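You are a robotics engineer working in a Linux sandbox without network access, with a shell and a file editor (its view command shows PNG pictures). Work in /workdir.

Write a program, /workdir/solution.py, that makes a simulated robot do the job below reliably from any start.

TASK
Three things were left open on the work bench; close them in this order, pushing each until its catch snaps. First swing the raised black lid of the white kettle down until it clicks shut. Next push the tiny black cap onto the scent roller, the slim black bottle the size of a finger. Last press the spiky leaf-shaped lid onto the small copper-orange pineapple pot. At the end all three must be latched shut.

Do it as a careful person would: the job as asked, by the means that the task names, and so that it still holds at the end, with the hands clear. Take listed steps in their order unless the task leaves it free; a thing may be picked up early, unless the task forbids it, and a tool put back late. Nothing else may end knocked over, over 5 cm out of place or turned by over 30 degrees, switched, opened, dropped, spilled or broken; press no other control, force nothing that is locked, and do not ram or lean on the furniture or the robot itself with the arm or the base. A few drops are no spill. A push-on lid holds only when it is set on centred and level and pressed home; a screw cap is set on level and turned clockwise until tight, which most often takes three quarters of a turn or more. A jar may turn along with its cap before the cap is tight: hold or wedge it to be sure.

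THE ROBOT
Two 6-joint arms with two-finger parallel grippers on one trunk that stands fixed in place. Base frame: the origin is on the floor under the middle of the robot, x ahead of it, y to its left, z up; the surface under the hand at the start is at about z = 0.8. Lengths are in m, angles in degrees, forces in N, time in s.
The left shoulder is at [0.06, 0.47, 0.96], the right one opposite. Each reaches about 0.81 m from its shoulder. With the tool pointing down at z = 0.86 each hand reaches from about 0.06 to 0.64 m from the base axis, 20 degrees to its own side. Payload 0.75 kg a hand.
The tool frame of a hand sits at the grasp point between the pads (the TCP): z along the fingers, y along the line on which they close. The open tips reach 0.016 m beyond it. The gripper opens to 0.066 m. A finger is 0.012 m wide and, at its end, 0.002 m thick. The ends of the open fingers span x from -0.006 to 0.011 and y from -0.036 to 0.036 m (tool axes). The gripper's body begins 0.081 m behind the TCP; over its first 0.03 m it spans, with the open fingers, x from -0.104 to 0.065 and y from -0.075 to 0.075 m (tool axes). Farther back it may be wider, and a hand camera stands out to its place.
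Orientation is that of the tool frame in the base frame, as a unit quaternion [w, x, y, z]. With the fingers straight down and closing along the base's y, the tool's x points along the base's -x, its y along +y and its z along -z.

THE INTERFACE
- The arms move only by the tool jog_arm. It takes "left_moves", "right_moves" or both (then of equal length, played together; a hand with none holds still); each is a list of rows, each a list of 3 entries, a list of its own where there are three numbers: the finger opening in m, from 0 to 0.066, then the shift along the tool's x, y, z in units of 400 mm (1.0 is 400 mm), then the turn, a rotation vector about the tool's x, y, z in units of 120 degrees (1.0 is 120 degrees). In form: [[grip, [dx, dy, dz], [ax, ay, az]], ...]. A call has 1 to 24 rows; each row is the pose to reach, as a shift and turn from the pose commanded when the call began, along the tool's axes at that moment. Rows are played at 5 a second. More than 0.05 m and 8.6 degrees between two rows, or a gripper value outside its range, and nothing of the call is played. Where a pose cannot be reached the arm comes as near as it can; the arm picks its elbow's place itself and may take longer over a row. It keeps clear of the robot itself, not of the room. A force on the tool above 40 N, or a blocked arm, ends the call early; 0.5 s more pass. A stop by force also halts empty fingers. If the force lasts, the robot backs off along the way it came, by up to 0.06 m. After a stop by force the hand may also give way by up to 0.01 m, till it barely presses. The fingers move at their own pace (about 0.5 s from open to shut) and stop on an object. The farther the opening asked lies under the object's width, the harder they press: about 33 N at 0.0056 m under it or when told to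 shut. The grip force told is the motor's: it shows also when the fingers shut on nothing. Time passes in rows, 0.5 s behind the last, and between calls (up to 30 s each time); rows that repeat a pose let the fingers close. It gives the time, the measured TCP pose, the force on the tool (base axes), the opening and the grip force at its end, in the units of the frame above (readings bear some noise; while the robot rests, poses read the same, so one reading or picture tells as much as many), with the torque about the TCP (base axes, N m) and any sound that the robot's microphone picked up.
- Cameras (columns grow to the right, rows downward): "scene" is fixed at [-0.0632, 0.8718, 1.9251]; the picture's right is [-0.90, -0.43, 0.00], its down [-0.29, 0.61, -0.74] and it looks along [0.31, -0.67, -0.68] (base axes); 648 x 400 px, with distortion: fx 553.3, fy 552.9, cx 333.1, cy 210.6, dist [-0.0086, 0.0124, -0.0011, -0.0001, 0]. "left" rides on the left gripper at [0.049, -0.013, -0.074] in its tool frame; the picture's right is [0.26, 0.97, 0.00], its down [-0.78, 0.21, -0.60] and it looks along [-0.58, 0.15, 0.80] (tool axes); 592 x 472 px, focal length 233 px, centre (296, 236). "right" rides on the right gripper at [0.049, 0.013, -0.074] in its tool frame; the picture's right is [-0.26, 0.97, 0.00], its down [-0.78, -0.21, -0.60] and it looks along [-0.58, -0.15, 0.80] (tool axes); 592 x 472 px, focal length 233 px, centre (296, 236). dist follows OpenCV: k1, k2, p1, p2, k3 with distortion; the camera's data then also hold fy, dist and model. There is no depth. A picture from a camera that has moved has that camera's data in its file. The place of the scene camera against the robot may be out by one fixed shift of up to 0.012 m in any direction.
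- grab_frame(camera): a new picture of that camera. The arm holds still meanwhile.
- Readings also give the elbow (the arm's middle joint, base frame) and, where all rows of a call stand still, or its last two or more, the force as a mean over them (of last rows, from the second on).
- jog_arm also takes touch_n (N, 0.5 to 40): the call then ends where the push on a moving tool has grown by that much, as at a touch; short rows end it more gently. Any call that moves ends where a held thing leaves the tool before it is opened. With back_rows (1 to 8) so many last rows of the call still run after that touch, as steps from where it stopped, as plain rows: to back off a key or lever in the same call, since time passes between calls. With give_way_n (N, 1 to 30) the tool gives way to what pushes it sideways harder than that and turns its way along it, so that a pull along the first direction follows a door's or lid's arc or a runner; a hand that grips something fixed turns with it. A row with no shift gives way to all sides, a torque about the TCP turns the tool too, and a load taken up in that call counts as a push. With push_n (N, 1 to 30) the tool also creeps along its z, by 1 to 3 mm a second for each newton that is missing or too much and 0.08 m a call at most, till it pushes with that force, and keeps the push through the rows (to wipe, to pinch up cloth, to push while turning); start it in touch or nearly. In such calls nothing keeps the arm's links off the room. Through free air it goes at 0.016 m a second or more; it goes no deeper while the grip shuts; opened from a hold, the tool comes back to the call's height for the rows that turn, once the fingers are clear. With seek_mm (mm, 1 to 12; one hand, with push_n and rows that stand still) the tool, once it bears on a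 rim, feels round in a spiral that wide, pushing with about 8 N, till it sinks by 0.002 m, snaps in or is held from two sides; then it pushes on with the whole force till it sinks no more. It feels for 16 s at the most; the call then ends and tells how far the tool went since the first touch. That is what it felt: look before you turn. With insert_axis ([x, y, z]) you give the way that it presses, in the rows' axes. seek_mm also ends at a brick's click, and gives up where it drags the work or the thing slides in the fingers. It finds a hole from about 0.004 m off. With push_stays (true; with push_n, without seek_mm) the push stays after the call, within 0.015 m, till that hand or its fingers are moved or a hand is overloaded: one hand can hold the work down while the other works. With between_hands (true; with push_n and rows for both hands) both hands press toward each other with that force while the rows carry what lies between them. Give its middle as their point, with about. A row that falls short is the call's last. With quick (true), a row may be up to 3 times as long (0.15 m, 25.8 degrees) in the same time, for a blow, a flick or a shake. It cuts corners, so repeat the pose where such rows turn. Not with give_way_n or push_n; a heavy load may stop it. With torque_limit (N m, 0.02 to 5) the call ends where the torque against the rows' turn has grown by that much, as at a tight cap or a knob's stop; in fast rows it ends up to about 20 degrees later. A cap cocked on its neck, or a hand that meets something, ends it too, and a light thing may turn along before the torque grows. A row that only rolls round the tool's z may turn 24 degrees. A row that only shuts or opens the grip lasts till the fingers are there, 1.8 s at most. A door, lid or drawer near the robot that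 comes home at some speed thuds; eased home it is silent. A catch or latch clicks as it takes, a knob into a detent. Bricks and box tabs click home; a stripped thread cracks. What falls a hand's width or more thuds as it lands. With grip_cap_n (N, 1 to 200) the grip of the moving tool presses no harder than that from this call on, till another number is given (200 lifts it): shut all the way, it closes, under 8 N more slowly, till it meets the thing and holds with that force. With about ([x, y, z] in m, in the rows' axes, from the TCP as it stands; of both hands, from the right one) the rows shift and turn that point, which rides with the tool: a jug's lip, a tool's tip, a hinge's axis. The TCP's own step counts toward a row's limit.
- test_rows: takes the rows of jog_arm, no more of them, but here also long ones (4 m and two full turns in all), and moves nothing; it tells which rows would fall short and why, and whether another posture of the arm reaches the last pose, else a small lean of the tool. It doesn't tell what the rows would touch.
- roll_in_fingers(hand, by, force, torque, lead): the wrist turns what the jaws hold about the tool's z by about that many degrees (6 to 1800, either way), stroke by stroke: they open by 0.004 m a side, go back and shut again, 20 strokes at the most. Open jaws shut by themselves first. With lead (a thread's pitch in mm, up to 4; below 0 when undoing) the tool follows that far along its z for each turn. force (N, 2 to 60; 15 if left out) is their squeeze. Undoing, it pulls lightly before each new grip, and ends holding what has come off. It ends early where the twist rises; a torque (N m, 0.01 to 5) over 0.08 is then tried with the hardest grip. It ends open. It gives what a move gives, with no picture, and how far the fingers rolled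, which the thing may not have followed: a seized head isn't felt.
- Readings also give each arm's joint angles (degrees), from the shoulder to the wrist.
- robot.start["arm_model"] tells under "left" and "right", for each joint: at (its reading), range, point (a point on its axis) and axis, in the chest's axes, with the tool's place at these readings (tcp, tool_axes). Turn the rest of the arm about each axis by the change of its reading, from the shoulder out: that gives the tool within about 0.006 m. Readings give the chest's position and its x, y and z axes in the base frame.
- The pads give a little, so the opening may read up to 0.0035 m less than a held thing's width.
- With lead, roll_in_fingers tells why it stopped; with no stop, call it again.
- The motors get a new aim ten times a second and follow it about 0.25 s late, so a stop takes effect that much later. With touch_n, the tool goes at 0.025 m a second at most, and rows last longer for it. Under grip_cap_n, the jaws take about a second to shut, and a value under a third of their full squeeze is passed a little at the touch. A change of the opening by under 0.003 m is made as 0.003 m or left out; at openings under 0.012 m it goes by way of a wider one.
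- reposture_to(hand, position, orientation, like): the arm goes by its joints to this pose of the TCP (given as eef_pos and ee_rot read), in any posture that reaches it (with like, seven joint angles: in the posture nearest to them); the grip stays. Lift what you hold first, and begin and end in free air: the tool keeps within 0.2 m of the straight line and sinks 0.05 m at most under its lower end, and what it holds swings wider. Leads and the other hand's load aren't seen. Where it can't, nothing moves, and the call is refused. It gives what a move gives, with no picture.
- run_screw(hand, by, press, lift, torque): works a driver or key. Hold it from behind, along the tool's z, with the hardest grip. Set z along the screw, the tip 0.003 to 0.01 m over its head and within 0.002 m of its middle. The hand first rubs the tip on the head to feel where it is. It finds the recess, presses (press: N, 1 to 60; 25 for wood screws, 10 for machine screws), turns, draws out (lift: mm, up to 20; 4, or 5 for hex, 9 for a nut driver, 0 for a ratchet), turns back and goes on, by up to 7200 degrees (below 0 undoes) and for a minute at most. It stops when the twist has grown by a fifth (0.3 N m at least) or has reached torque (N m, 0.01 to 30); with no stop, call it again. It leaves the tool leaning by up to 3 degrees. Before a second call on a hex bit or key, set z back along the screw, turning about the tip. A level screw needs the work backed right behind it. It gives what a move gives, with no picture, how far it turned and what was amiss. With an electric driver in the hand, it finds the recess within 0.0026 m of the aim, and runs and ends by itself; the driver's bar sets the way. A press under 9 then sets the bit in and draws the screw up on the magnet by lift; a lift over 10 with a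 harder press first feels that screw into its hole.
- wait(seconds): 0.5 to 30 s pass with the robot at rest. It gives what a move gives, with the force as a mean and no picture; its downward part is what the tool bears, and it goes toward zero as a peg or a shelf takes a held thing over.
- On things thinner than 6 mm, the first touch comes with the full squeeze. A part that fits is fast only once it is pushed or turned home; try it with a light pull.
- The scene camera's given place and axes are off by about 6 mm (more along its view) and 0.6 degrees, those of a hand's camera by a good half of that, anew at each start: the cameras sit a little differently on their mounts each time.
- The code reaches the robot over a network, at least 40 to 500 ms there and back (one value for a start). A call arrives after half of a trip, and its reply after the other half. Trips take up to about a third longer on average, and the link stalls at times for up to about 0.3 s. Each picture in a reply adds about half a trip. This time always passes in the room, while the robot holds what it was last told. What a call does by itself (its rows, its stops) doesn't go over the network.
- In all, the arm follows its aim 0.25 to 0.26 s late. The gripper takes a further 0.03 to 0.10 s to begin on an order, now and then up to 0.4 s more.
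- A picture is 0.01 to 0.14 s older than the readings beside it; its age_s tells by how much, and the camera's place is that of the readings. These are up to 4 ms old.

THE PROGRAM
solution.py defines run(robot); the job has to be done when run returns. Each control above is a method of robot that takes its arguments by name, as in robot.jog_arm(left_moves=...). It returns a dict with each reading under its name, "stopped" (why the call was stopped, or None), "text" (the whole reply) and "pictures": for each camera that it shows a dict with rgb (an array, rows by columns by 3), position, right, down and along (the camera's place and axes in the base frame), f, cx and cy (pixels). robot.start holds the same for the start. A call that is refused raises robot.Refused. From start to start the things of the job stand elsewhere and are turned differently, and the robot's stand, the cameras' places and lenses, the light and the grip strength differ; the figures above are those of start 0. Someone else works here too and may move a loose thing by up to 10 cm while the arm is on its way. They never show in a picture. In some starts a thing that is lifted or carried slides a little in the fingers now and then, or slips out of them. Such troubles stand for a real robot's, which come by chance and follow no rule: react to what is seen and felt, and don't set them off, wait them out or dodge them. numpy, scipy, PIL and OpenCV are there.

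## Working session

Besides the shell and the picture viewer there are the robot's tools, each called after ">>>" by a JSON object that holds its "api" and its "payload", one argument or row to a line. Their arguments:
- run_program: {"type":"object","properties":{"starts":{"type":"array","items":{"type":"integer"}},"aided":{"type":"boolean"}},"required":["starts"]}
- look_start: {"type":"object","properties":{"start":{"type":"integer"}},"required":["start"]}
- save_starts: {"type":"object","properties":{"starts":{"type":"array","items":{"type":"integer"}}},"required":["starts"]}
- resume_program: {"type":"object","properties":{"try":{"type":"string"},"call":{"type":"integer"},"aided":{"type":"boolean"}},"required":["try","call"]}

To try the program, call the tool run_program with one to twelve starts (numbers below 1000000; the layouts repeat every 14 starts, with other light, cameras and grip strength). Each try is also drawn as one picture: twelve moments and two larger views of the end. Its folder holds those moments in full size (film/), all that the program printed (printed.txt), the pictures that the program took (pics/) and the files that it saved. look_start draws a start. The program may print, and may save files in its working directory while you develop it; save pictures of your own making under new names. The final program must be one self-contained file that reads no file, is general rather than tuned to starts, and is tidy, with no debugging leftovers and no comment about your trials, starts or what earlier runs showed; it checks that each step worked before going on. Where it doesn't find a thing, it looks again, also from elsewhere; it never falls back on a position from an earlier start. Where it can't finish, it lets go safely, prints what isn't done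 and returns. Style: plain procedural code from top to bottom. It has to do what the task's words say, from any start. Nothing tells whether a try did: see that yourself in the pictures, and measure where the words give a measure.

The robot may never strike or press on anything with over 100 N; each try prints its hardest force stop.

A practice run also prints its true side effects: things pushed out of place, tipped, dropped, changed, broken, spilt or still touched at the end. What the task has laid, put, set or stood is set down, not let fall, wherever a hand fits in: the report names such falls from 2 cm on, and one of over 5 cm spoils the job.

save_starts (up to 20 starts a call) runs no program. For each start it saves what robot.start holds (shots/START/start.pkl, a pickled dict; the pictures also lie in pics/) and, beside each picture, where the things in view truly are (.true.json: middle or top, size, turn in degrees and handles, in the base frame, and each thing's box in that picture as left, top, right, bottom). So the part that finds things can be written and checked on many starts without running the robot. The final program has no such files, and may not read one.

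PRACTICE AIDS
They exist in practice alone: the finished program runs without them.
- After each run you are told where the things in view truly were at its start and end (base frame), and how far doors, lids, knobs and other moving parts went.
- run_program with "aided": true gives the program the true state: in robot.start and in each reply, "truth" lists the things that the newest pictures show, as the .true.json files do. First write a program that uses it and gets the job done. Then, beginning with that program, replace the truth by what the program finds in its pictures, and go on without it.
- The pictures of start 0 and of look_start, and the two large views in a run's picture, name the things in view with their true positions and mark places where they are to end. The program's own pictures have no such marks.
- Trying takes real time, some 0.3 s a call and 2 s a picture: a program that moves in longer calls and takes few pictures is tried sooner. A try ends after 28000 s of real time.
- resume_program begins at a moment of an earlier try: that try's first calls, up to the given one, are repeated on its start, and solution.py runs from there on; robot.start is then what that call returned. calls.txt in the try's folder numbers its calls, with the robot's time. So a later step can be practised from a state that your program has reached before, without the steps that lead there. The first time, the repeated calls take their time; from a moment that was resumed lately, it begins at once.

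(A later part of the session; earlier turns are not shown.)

```bash
cd /workdir/runs; for s in 5 6; do grep -E "^XX|!!" 014_start$s/dev.txt | cut -c1-200; done
```

```text
XX cap [0 0] start [0.3 0.5 5.6] [0.4 0.7 3.7] tilt 0 f 6.2 [-0.2  1.1  1.9] tilt 2 f 4.6
XX cap [0.7 0. ] start [ 0.2 -0.2  6.6] [0.2 0.1 4.9] tilt 0 f 6.3 [0.3 0.6 3.1] tilt 1 f 5.9
XX cap [-0.7  0. ] start [-1.3  0.2  5.6] [-0.9  0.2  5. ] tilt 0 f 7.3 [-1.   0.2  2. ] tilt 0 f 6.1
XX cap [0.  0.7] start [-0.2 -0.1  6.1] [-0.7  0.   4. ] tilt 0 f 5.7 [-0.7  0.3  1.9] tilt 0 f 5.9
XX cap [ 0.  -0.7] start [-0.3 -1.1  5.5] [-0.1 -0.5  3.5] tilt 0 f 6.3 [-0.6 -0.5  1.6] tilt 0 f 5.5
XX cap [1.2 0. ] start [ 0.4 -0.5  6.2] [ 0.6 -0.3  5.2] tilt 0 f 6.4 [0.6 0.1 3.2] tilt 1 f 5.8
XX cap [-1.2  0. ] start [-1.6 -0.   5.7] [-1.1 -0.2  4.9] tilt 0 f 6.6 [-0.6 -0.   1.8] tilt 0 f 5.8
XX cap [0.  1.2] start [0.  1.3 7. ] [0.2 1.3 6.5] tilt 0 f 6.1 [1.6 1.4 6.1] tilt 1 f 7.9
XX cap [ 0.  -1.2] start [-0.2 -1.   6.3] [-0.7 -0.8  4.8] tilt 0 f 5.9 [-0.8 -0.9  2.5] tilt 1 f 5.4
XX cap [-1.7  0. ] start [-1.7 -0.2  7.1] [-1.7 -0.1  5.5] tilt 0 f 5.9 [-1.4  0.2  4.2] tilt 0 f 5.9
XX lid [0. 0.] start [0.  0.1 6. ] [-0.2  0.1  4.1] tilt 0 f 6.6 [-0.3  0.   1.9] tilt 0 f 5.4
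XX lid [0.98 0.  ] start [ 0.2 -0.5  5.9] [-0.5 -0.2  4.3] tilt 0 f 6.1 [ 0.2 -0.1  2.6] tilt 0 f 6.8
XX lid [-0.98  0.  ] start [-2.  -0.6  5.6] [-1.1 -0.7  5. ] tilt 0 f 6.8 [-1.1 -0.5  2.4] tilt 0 f 6.6
XX lid [0.   0.98] start [1.  0.8 6.2] [0.6 1.  5.2] tilt 0 f 7.3 [2.  1.6 5.2] tilt 1 f 8.9
XX lid [ 0.   -0.98] start [-0.1 -0.5  6.1] [0.3 0.  4. ] tilt 0 f 5.7 [ 0.5 -0.   1.8] tilt 0 f 6.3
XX lid [1.68 0.  ] start [ 1.  -0.1  7. ] [1.8 0.  5.9] tilt 0 f 6.0 [2.5 0.6 5. ] tilt 1 f 8.2
XX lid [-1.68  0.  ] start [-1.7  0.3  5.9] [-1.2  0.3  4.9] tilt 0 f 6.8 [-1.1  0.5  3.2] tilt 0 f 6.0
XX lid [0.   1.68] start [0.5 1.6 6.6] [0.5 1.6 5.1] tilt 0 f 6.7 [1.8 1.4 5.3] tilt 1 f 9.9
XX lid [ 0.   -1.68] start [ 0.6 -0.8  6. ] [ 0.4 -0.4  4.3] tilt 0 f 5.7 [ 0.5 -0.5  2.4] tilt 0 f 6.6
XX lid [-2.38  0.  ] start [-2.8 -0.4  6.2] [-2.3 -0.4  5.6] tilt 0 f 7.6 [-1.4 -0.3  5.1] tilt 0 f 9.6
XX cap [0 0] start [ 0.5 -0.1  6.9] [ 0.7 -0.3  5.5] tilt 0 f 6.3 [ 0.9 -0.1  2.7] tilt 0 f 6.3
XX cap [0.7 0. ] start [ 1.6 -0.3  6.4] [ 2.9 -0.3  6.2] tilt 1 f 7.6 [ 4.3 -0.3  6.4] tilt 2 f 10.9
XX cap [-0.7  0. ] start [-1.7  0.6  6.3] [-0.1  0.9  5.7] tilt 0 f 6.1 [-0.3  0.8  2.5] tilt 1 f 6.7
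XX cap [0.  0.7] start [0.1 1.6 6. ] [-0.5  1.6  4.5] tilt 1 f 6.7 [-0.3  1.6  2.1] tilt 2 f 6.7
XX cap [ 0.  -0.7] start [-0.5 -0.4  6.4] [-1.  -0.2  3.4] tilt 1 f 4.9 [-0.6 -0.1  3.1] tilt 0 f 5.8
XX cap [1.2 0. ] start [0.7 0.4 5.9] [1.3 0.6 5. ] tilt 1 f 6.5 [1.3 0.5 3.3] tilt 3 f 6.4
XX cap [-1.2  0. ] start [ 0.2 -0.6  5.9] [-0.  -0.3  5. ] tilt 0 f 5.1 [-0.6  0.3  3.5] tilt 0 f 6.0
XX cap [0.  1.2] start [0.7 0.9 7. ] [0.  1.  5.5] tilt 0 f 7.1 [-0.2  1.1  2.2] tilt 1 f 5.5
XX cap [ 0.  -1.2] start [-0.4 -0.8  6.8] [ 0.8 -0.5  5.3] tilt 0 f 6.0 [ 0.8 -0.6  3.8] tilt 0 f 6.9
XX cap [-1.7  0. ] start [-1.4 -0.3  6.3] [-2.  -0.3  3.2] tilt 2 f 6.9 [-1.8 -0.2  2.6] tilt 2 f 7.1
XX lid [0. 0.] start [-0.2  0.6  5.5] [0.8 0.4 4. ] tilt 0 f 5.4 [0.8 0.6 1.9] tilt 0 f 6.3
XX lid [0.98 0.  ] start [0.6 1.  6.9] [0.3 0.9 5.2] tilt 0 f 6.4 [0.3 1.1 4.1] tilt 0 f 6.3
XX lid [-0.98  0.  ] start [-1.9  0.4  5.4] [-1.3  0.6  5. ] tilt 0 f 6.9 [-0.1  0.7  4.5] tilt 0 f 9.4
XX lid [0.   0.98] start [0.1 3.1 6.7] [1.  3.  6.1] tilt 0 f 7.4 [1.9 3.  4.5] tilt 0 f 7.5
XX lid [ 0.   -0.98] start [ 0.4 -0.7  6.7] [-0.  -0.5  5.1] tilt 0 f 6.3 [-0.5 -0.5  2.6] tilt 0 f 6.7
XX lid [1.68 0.  ] start [0.3 1.3 5.1] [1.5 1.3 4.8] tilt 0 f 5.9 [2.1 1.4 4.3] tilt 0 f 8.3
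XX lid [-1.68  0.  ] start [-2.   0.3  6.3] [-1.8  0.3  5.2] tilt 0 f 6.2 [-1.7  0.3  4.7] tilt 0 f 6.9
XX lid [0.   1.68] start [0.1 2.2 6.3] [0.8 2.5 5. ] tilt 0 f 8.0 [1.3 2.6 4.9] tilt 0 f 8.6
XX lid [ 0.   -1.68] start [ 0.4 -0.2  6.8] [ 1.4 -0.   4.2] tilt 0 f 6.7 [1.3 0.3 2. ] tilt 0 f 6.1
XX lid [-2.38  0.  ] start [-3.4 -0.2  6.6] [-3.  -0.2  6.4] tilt 0 f 5.6 [-2.4  0.2  5.7] tilt 0 f 5.8
```

```bash
cd /workdir; ls; cat build.sh; cat dev/wrap.py; wc -l src/*.py; cat src/00_head.py src/10_arm.py
```

```text
__pycache__
build.sh
dev
pics
runs
shots
solution.py
src
start0
truth.py
v
#!/bin/bash
cd /workdir
if [ "$1" = final ]; then cat src/*.py | grep -v '# DEV$' > solution.py; else cat src/*.py $1 dev/wrap.py > solution.py; fi
python -m py_compile solution.py && wc -l solution.py

# ---- development only
import pickle, time, io, contextlib, traceback
LOG = []
class Spy:
    def __init__(s, robot):
        s.r = robot; s.start = robot.start; s.Refused = robot.Refused; s.truth = {}; s.note('start', {}, robot.start)
    def note(s, name, kw, r):
        e = dict(r); e['pictures'] = {c: {k: v for k, v in p.items() if k != 'rgb'} for c, p in r.get('pictures', {}).items()}
        for t in r.get('truth', []):
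            old = s.truth.get(t['name']); s.truth[t['name']] = t
            if old and t['name'] in ('scent roller', 'roller cap', 'pineapple pot', 'pineapple lid') and (old['centre'] != t['centre'] or old['tilt'] != t['tilt']):
                print('      T', len(LOG), t['name'], t['centre'], t['tilt'])
        LOG.append((name, kw, e)); s.last = r
        odd = {k: v for k, v in r.items() if v and not k.startswith(('left_', 'right_', 'chest')) and k not in ('t', 'text', 'pictures', 'truth', 'taken', 'arm_model', 'stops so far') and 'allow' not in k}
        if odd: print('  !!', len(LOG) - 1, r.get('t'), odd)
    def __getattr__(s, name):
        def f(**kw):
            r = getattr(s.r, name)(**kw); s.note(name, kw, r); return r
        return f
def mm(v, d=1): return np.round(np.asarray(v) * 1000, d)
def dg(v): return np.round(np.degrees(v), 1)
_run = run
def run(robot):
    np.set_printoptions(precision=4, suppress=True, linewidth=200, legacy='1.25')
    out = io.StringIO()
    try:
        with contextlib.redirect_stdout(out): _run(Spy(robot))
    finally:
        pickle.dump(LOG, open('log.pkl', 'wb')); open('dev.txt', 'w').write(out.getvalue())
        print(out.getvalue().strip().split('\n')[-1][:150])
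   65 src/00_head.py
  211 src/10_arm.py
  211 src/20_grain.py
  114 src/30_fit.py
  139 src/40_find.py
   80 src/50_plan.py
   82 src/60_look.py
   61 src/70_kettle.py
  106 src/80_tops.py
   21 src/90_main.py
 1090 total
"""Close the kettle, cap the scent roller and press the lid onto the pineapple pot.

The arm readings are some degrees off, so each arm first calibrates itself on the grain of the bench.
The things are then located by fitting their shapes to the hand cameras' pictures.
Lengths are in m, joint angles in degrees, rotation vectors in radians.
"""
import cv2
import numpy as np
from scipy.optimize import minimize, nnls
from scipy.spatial.transform import Rotation

BENCH = 0.8
UP = np.array([0.0, 0.0, 1.0])
OPEN = 0.066
JOINTS = [0, 1, 3, 4, 5, 6]
SAG = np.array([0.0, 1.9, 0.7, 0.0, 0.0, 0.0])
STIFFNESS = np.array([40.0, 140.0, 180.0, 50.0, 40.0, 10.0])

# Five joint zeros, three bends under gravity, and the shift and turn of the camera on its mount.
ERROR_SPREAD = np.r_[np.radians([1, 1, 4, 4, 4, 0.5, 0.5, 1]), [0.003] * 3, np.radians([0.3] * 3)]

# The hand in tool axes: a finger's sections (z, x from, x to, thickness) and the body's boxes (x from, x to,
# half width, z from, z to), the spot of the pads that grips, and the fingertips.
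FINGER = [(0.017, -0.006, 0.011, 0.004), (-0.014, -0.011, 0.019, 0.011), (-0.044, -0.016, 0.027, 0.018),
          (-0.053, -0.018, 0.034, 0.04), (-0.066, -0.018, 0.034, 0.04)]
HAND = [(-0.024, 0.024, 0.075, -0.112, -0.08), (-0.036, 0.036, 0.04, -0.2, -0.08),
        (-0.11, -0.04, 0.024, -0.155, -0.1), (0.04, 0.065, 0.025, -0.095, -0.068)]
PADS = np.array([0.001, 0.0, 0.009])
TIPS = np.array([0.003, 0.0, 0.016])

# Radius against height above the foot.
PROFILE = dict(cap=[(0.0065, 0.0), (0.0065, 0.0207)],
               roller=[(0.00665, 0.0), (0.00665, 0.0416)],
               lid=[(0.0085, 0.0), (0.0135, 0.007), (0.0215, 0.0458)],
               pot=[(0.0178, 0.004), (0.0222, 0.012), (0.0236, 0.022), (0.0236, 0.032), (0.0218, 0.044),
                    (0.0186, 0.054), (0.0144, 0.061), (0.012, 0.0658)],
               kettle=[(0.078, 0.0145), (0.074, 0.055), (0.0695, 0.1), (0.063, 0.145), (0.0565, 0.193)])
COLOUR = dict(cap='black', roller='black', lid='copper', pot='copper')
HEIGHT = dict(cap=0.0207, roller=0.048, lid=0.0458, pot=0.066)
GRIP_HEIGHT = dict(cap=0.0155, lid=0.036)
GRIP_WIDTH = dict(cap=0.013, lid=0.04)
SEAT_DEPTH = 0.006

# The kettle from its foot, with x toward the spout: hinge, handle, and upright posts (x, y, radius, height)
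# that enclose it.
HINGE = np.array([-0.062, 0.0, 0.199])
HANDLE = np.array([(-0.06, 0, 0.178), (-0.1, 0, 0.178), (-0.12, 0, 0.165), (-0.127, 0, 0.14),
                   (-0.124, 0, 0.08), (-0.115, 0, 0.055), (-0.095, 0, 0.044), (-0.08, 0, 0.044)])
KETTLE_POSTS = [(0, 0, 0.08, 0.05), (0, 0, 0.074, 0.1), (0, 0, 0.069, 0.15), (0, 0, 0.063, 0.205),
                (0.013, 0, 0.013, 0.226), (-0.095, 0, 0.018, 0.19), (-0.122, 0, 0.016, 0.18),
                (0.06, 0, 0.018, 0.2), (-0.055, 0.097, 0.022, 0.03)]

# Where each hand looks over its part of the bench: tool position, lean, and heading against the arm's own.
STATIONS = dict(
    left=[((0.34, 0.45, 1.15), 0, 0), ((0.37, 0.49, 1.14), 0, 0), ((0.33, 0.42, 1.19), 0, -10),
          ((0.43, 0.40, 1.15), 8, -30), ((0.44, 0.31, 1.14), 12, -60), ((0.34, 0.26, 1.14), 25, -10),
          ((0.30, 0.16, 1.14), 20, 25), ((0.37, 0.21, 1.17), 15, -5)],
    right=[((0.34, -0.24, 1.12), 0, 0), ((0.36, -0.19, 1.08), 0, 0), ((0.33, -0.12, 1.07), 5, 10),
           ((0.42, -0.08, 1.07), 22, 5), ((0.46, -0.22, 1.02), 20, 25), ((0.43, -0.35, 1.0), 0, 0),
           ((0.44, -0.31, 0.99), 22, -20)])
MORE_STATIONS = dict(
    left=[((0.40, 0.42, 1.16), 20, 30), ((0.36, 0.36, 1.17), 10, 0), ((0.42, 0.28, 1.16), 20, -20),
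          ((0.32, 0.12, 1.15), 25, 10), ((0.36, 0.14, 1.15), 25, 45)],
    right=[((0.40, -0.46, 1.07), 5, 0), ((0.50, -0.34, 1.06), 25, 10), ((0.52, -0.18, 1.06), 28, 0),
           ((0.46, -0.04, 1.07), 28, -10), ((0.34, -0.02, 1.07), 12, 0), ((0.38, -0.16, 1.07), 5, -20)])

# ---------------------------------------------------------------- arm geometry

def turn(vector):
    return cv2.Rodrigues(np.asarray(vector, float))[0]


def turn_of(R):
    return Rotation.from_matrix(R).as_rotvec()


def squared_up(M):
    U, _, Vt = np.linalg.svd(M)
    return U @ Vt


def make_arm(robot, hand):
    """Everything known to one arm: its model, calibration, last command and reading, and the things it saw."""
    model = robot.start['arm_model'][hand]
    chest = np.array(robot.start['chest position'])
    axes = np.array(model['axis'])[JOINTS]
    arm = dict(robot=robot, hand=hand, at=np.array(model['at'])[JOINTS], limits=np.array(model['range'])[JOINTS],
               points=np.array(model['point'])[JOINTS] + chest, axes=axes / np.linalg.norm(axes, axis=1)[:, None],
               tcp=np.array(model['tcp']) + chest, tool=squared_up(np.array(model['tool_axes']).T),
               errors=np.zeros(14), views=[], links=[], things={}, held=None,
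               grip=OPEN, clicks=0, command=None)
    take_reply(arm, robot.start)
    arm['mount'] = (robot.start['pictures'][hand]['position'] - arm['p_read']) @ arm['tool']
    return arm


def forward(arm, q):
    """Tool position, tool axes and Jacobian at the joint angles q."""
    R, shift, axes, points = np.eye(3), np.zeros(3), [], []
    for axis, point, angle in zip(arm['axes'], arm['points'], np.radians(q - arm['at'])):
        axes.append(R @ axis)
        points.append(R @ point + shift)
        step = turn(axis * angle)
        shift = shift + R @ (point - step @ point)
        R = R @ step
    p = R @ arm['tcp'] + shift
    return p, R @ arm['tool'], np.vstack([np.cross(axes, p - np.array(points)).T, np.transpose(axes)])


def inverse(arm, p, R, q=None):
    """Joint angles for a tool pose with the elbow up, or None where the arm cannot take it."""
    if q is None:
        q = np.array([np.degrees(bearing(arm, p)) * arm['axes'][0][2], 20, 85, 0, 50, 0])
    for _ in range(40):
        p0, R0, J = forward(arm, q)
        miss = np.r_[p - p0, turn_of(R @ R0.T)]
        if np.abs(miss).max() < 1e-6:
            inside = np.all((q > arm['limits'][:, 0]) & (q < arm['limits'][:, 1]))
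            return q if inside else None
        step = np.linalg.solve(J.T @ J + 1e-6 * np.eye(6), J.T @ miss)
        q = q + np.degrees(step) * min(1, 0.4 / np.abs(step).max())
    return None


def bearing(arm, p):
    return np.arctan2(p[1] - arm['points'][0][1], p[0] - arm['points'][0][0])


def tool_axes(heading, lean):
    """Fingers down and leaning `lean` degrees out along `heading`, with the closing line level."""
    return turn(UP * heading) @ turn([0, -np.radians(lean), 0]) @ np.diag([-1.0, 1.0, -1.0])


def offset_basis(J):
    """How the five zero errors and the three bends under gravity add to the joint readings."""
    basis = np.zeros((6, 8))
    basis[1:, :5] = np.eye(5)
    basis[[1, 2, 4], [5, 6, 7]] = -J[2, [1, 2, 4]] / 0.4
    return basis


def true_tool(arm, q, p_read):
    """Calibrated tool pose for a reading, and its derivative by the joint errors."""
    p0, R0, J0 = forward(arm, q)
    basis = offset_basis(J0)
    p, R, J = forward(arm, q + np.degrees(basis @ arm['errors'][:8]))
    return p + p_read - p0, R, R0, J @ basis


def tool_pose(arm):
    return true_tool(arm, arm['q'], arm['p_read'])[:2]


# ---------------------------------------------------------------- moving

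def take_reply(arm, reply):
    hand = arm['hand']
    arm['q'] = np.array(reply[hand + '_joint angles'])[JOINTS]
    arm['p_read'] = np.array(reply[hand + '_eef_pos'])
    arm['force'] = np.array(reply[hand + '_ft_force'])
    arm['width'] = reply[hand + '_gripper_width']
    arm['clicks'] += any(sound in str(reply.get('heard')) for sound in ('snap', 'click'))
    arm['cut_short'] = bool(reply['stopped']) or 'out of reach' in reply['text']


def command_for(arm, p, R, push=0.0):
    """The pose to command so that the soft arm truly stands at p, R while pushing down with `push` N."""
    q = inverse(arm, p, R)
    if q is None:
        raise RuntimeError('a pose is out of reach')
    J = forward(arm, q)[2]
    q = q - np.degrees(offset_basis(J) @ arm['errors'][:8]) + SAG * J[2] - np.degrees(push * J[2] / STIFFNESS)
    return forward(arm, q)[:2]


def reposture(arm, p, R):
    """Go through free air to a true pose; this also makes the commanded pose known."""
    command = command_for(arm, p, R)
    x, y, z, w = Rotation.from_matrix(command[1]).as_quat().tolist()
    take_reply(arm, arm['robot'].reposture_to(hand=arm['hand'], position=command[0].tolist(), orientation=[w, x, y, z]))
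    arm['command'], arm['aim'] = command, (np.array(p, float), R)


def play(arm, commands):
    """Play commanded poses as rows."""
    poses = []
    for (p0, R0), (p, R) in zip([arm['command']] + commands, commands):
        swing = turn_of(R @ R0.T)
        n = int(np.ceil(max(np.linalg.norm(p - p0) / 0.045, np.degrees(np.linalg.norm(swing)) / 8, 1)))
        poses += [(p0 + (p - p0) * k / n, turn(swing * k / n) @ R0) for k in range(1, n + 1)]
    for first in range(0, len(poses), 24):
        part = poses[first:first + 24]
        p0, R0 = arm['command']
        rows = [[float(arm['grip']), (R0.T @ (p - p0) / 0.4).tolist(), (np.degrees(turn_of(R0.T @ R)) / 120).tolist()]
                for p, R in part]
        take_reply(arm, arm['robot'].jog_arm(**{arm['hand'] + '_moves': rows}))
        arm['command'] = part[-1]
        if arm['cut_short']:
            raise RuntimeError('the arm was stopped')


def glide(arm, p, R=None, pace=0.025, rest=0):
    """Move the tool in a straight line to a true pose."""
    p0, R0 = arm['aim']
    R = R0 if R is None else R
    swing = turn_of(R @ R0.T)
    n = int(np.ceil(max(np.linalg.norm(p - p0) / pace, np.degrees(np.linalg.norm(swing)) / 6, 1)))
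    commands = [command_for(arm, p0 + (p - p0) * k / n, turn(swing * k / n) @ R0) for k in range(1, n + 1)]
    arm['aim'] = (np.array(p, float), R)
    play(arm, commands + commands[-1:] * rest)


def shift_by(arm, shift, pace=0.006):
    p, R = arm['command']
    n = int(np.linalg.norm(shift) / pace) + 1
    arm['aim'] = (arm['aim'][0] + shift, arm['aim'][1])
    play(arm, [(p + shift * k / n, R) for k in range(1, n + 1)])


def joint_ways(arm, q):
    """The directions in which waist, shoulder and elbow shift the tool while the wrist keeps its axes."""
    p, R, J = forward(arm, q)
    wrist = -R[:, 2] * np.linalg.norm(arm['tcp'] - arm['points'][4])
    ways = J[:3, :3] + np.cross(J[3:, :3].T, wrist).T
    return ways / np.linalg.norm(ways, axis=0)


def slant(ways):
    """The way back up, for each metre of height, from a descent in which no joint reverses."""
    way = ways @ [0.35, 1, 1]
    return way / way[2]


def line_up(arm, point, goal, R, height):
    """Bring a point that rides on the tool to a height on the slant above a goal."""
    p = goal - R @ point
    q = inverse(arm, p, R)
    if q is None:
        raise RuntimeError('a pose is out of reach')
    way = slant(joint_ways(arm, q))
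    glide(arm, p + way * (height + 0.025), R)
    glide(arm, p + way * (height - 0.005), R, pace=0.012)


def lower(arm, point, goal):
    """Bring the point down the slant onto the goal, steering by the readings, so that friction stays taken up."""
    for _ in range(10):
        p, R = tool_pose(arm)
        miss = goal - p - R @ point
        if miss[2] > -0.0006:
            break
        ways = joint_ways(arm, arm['q'])
        left = -0.5 * miss[2] if miss[2] < -0.0025 else 0.0
        shift_by(arm, ways @ nnls(ways, miss + slant(ways) * left)[0])
    print('   lower', _, mm(-miss @ turn(UP * bearing(arm, goal))), arm['force'])  # DEV
    arm['aim'] = (tool_pose(arm)[0], arm['aim'][1])


def press(arm, most):
    """Push straight down, harder and harder, till a catch is heard; True if one was."""
    before = arm['clicks']
    p, R = arm['command']
    p0, R0 = command_for(arm, *arm['aim'])
    for force in range(3, most + 1, 3):
        pushes = [command_for(arm, *arm['aim'], force + more) for more in (-3, -1.5, 0, 0, 0, 0, -3)]
        play(arm, [(p + p1 - p0, R1 @ R0.T @ R) for p1, R1 in pushes])
        print('   push', force, mm(tool_pose(arm)[0] - arm['aim'][0]), arm['force'])  # DEV
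        if arm['clicks'] > before:
            break
    play(arm, [(p, R)])
    return arm['clicks'] > before


def set_grip(arm, opening):
    arm['grip'] = opening
    play(arm, [arm['command']] * 4)
```

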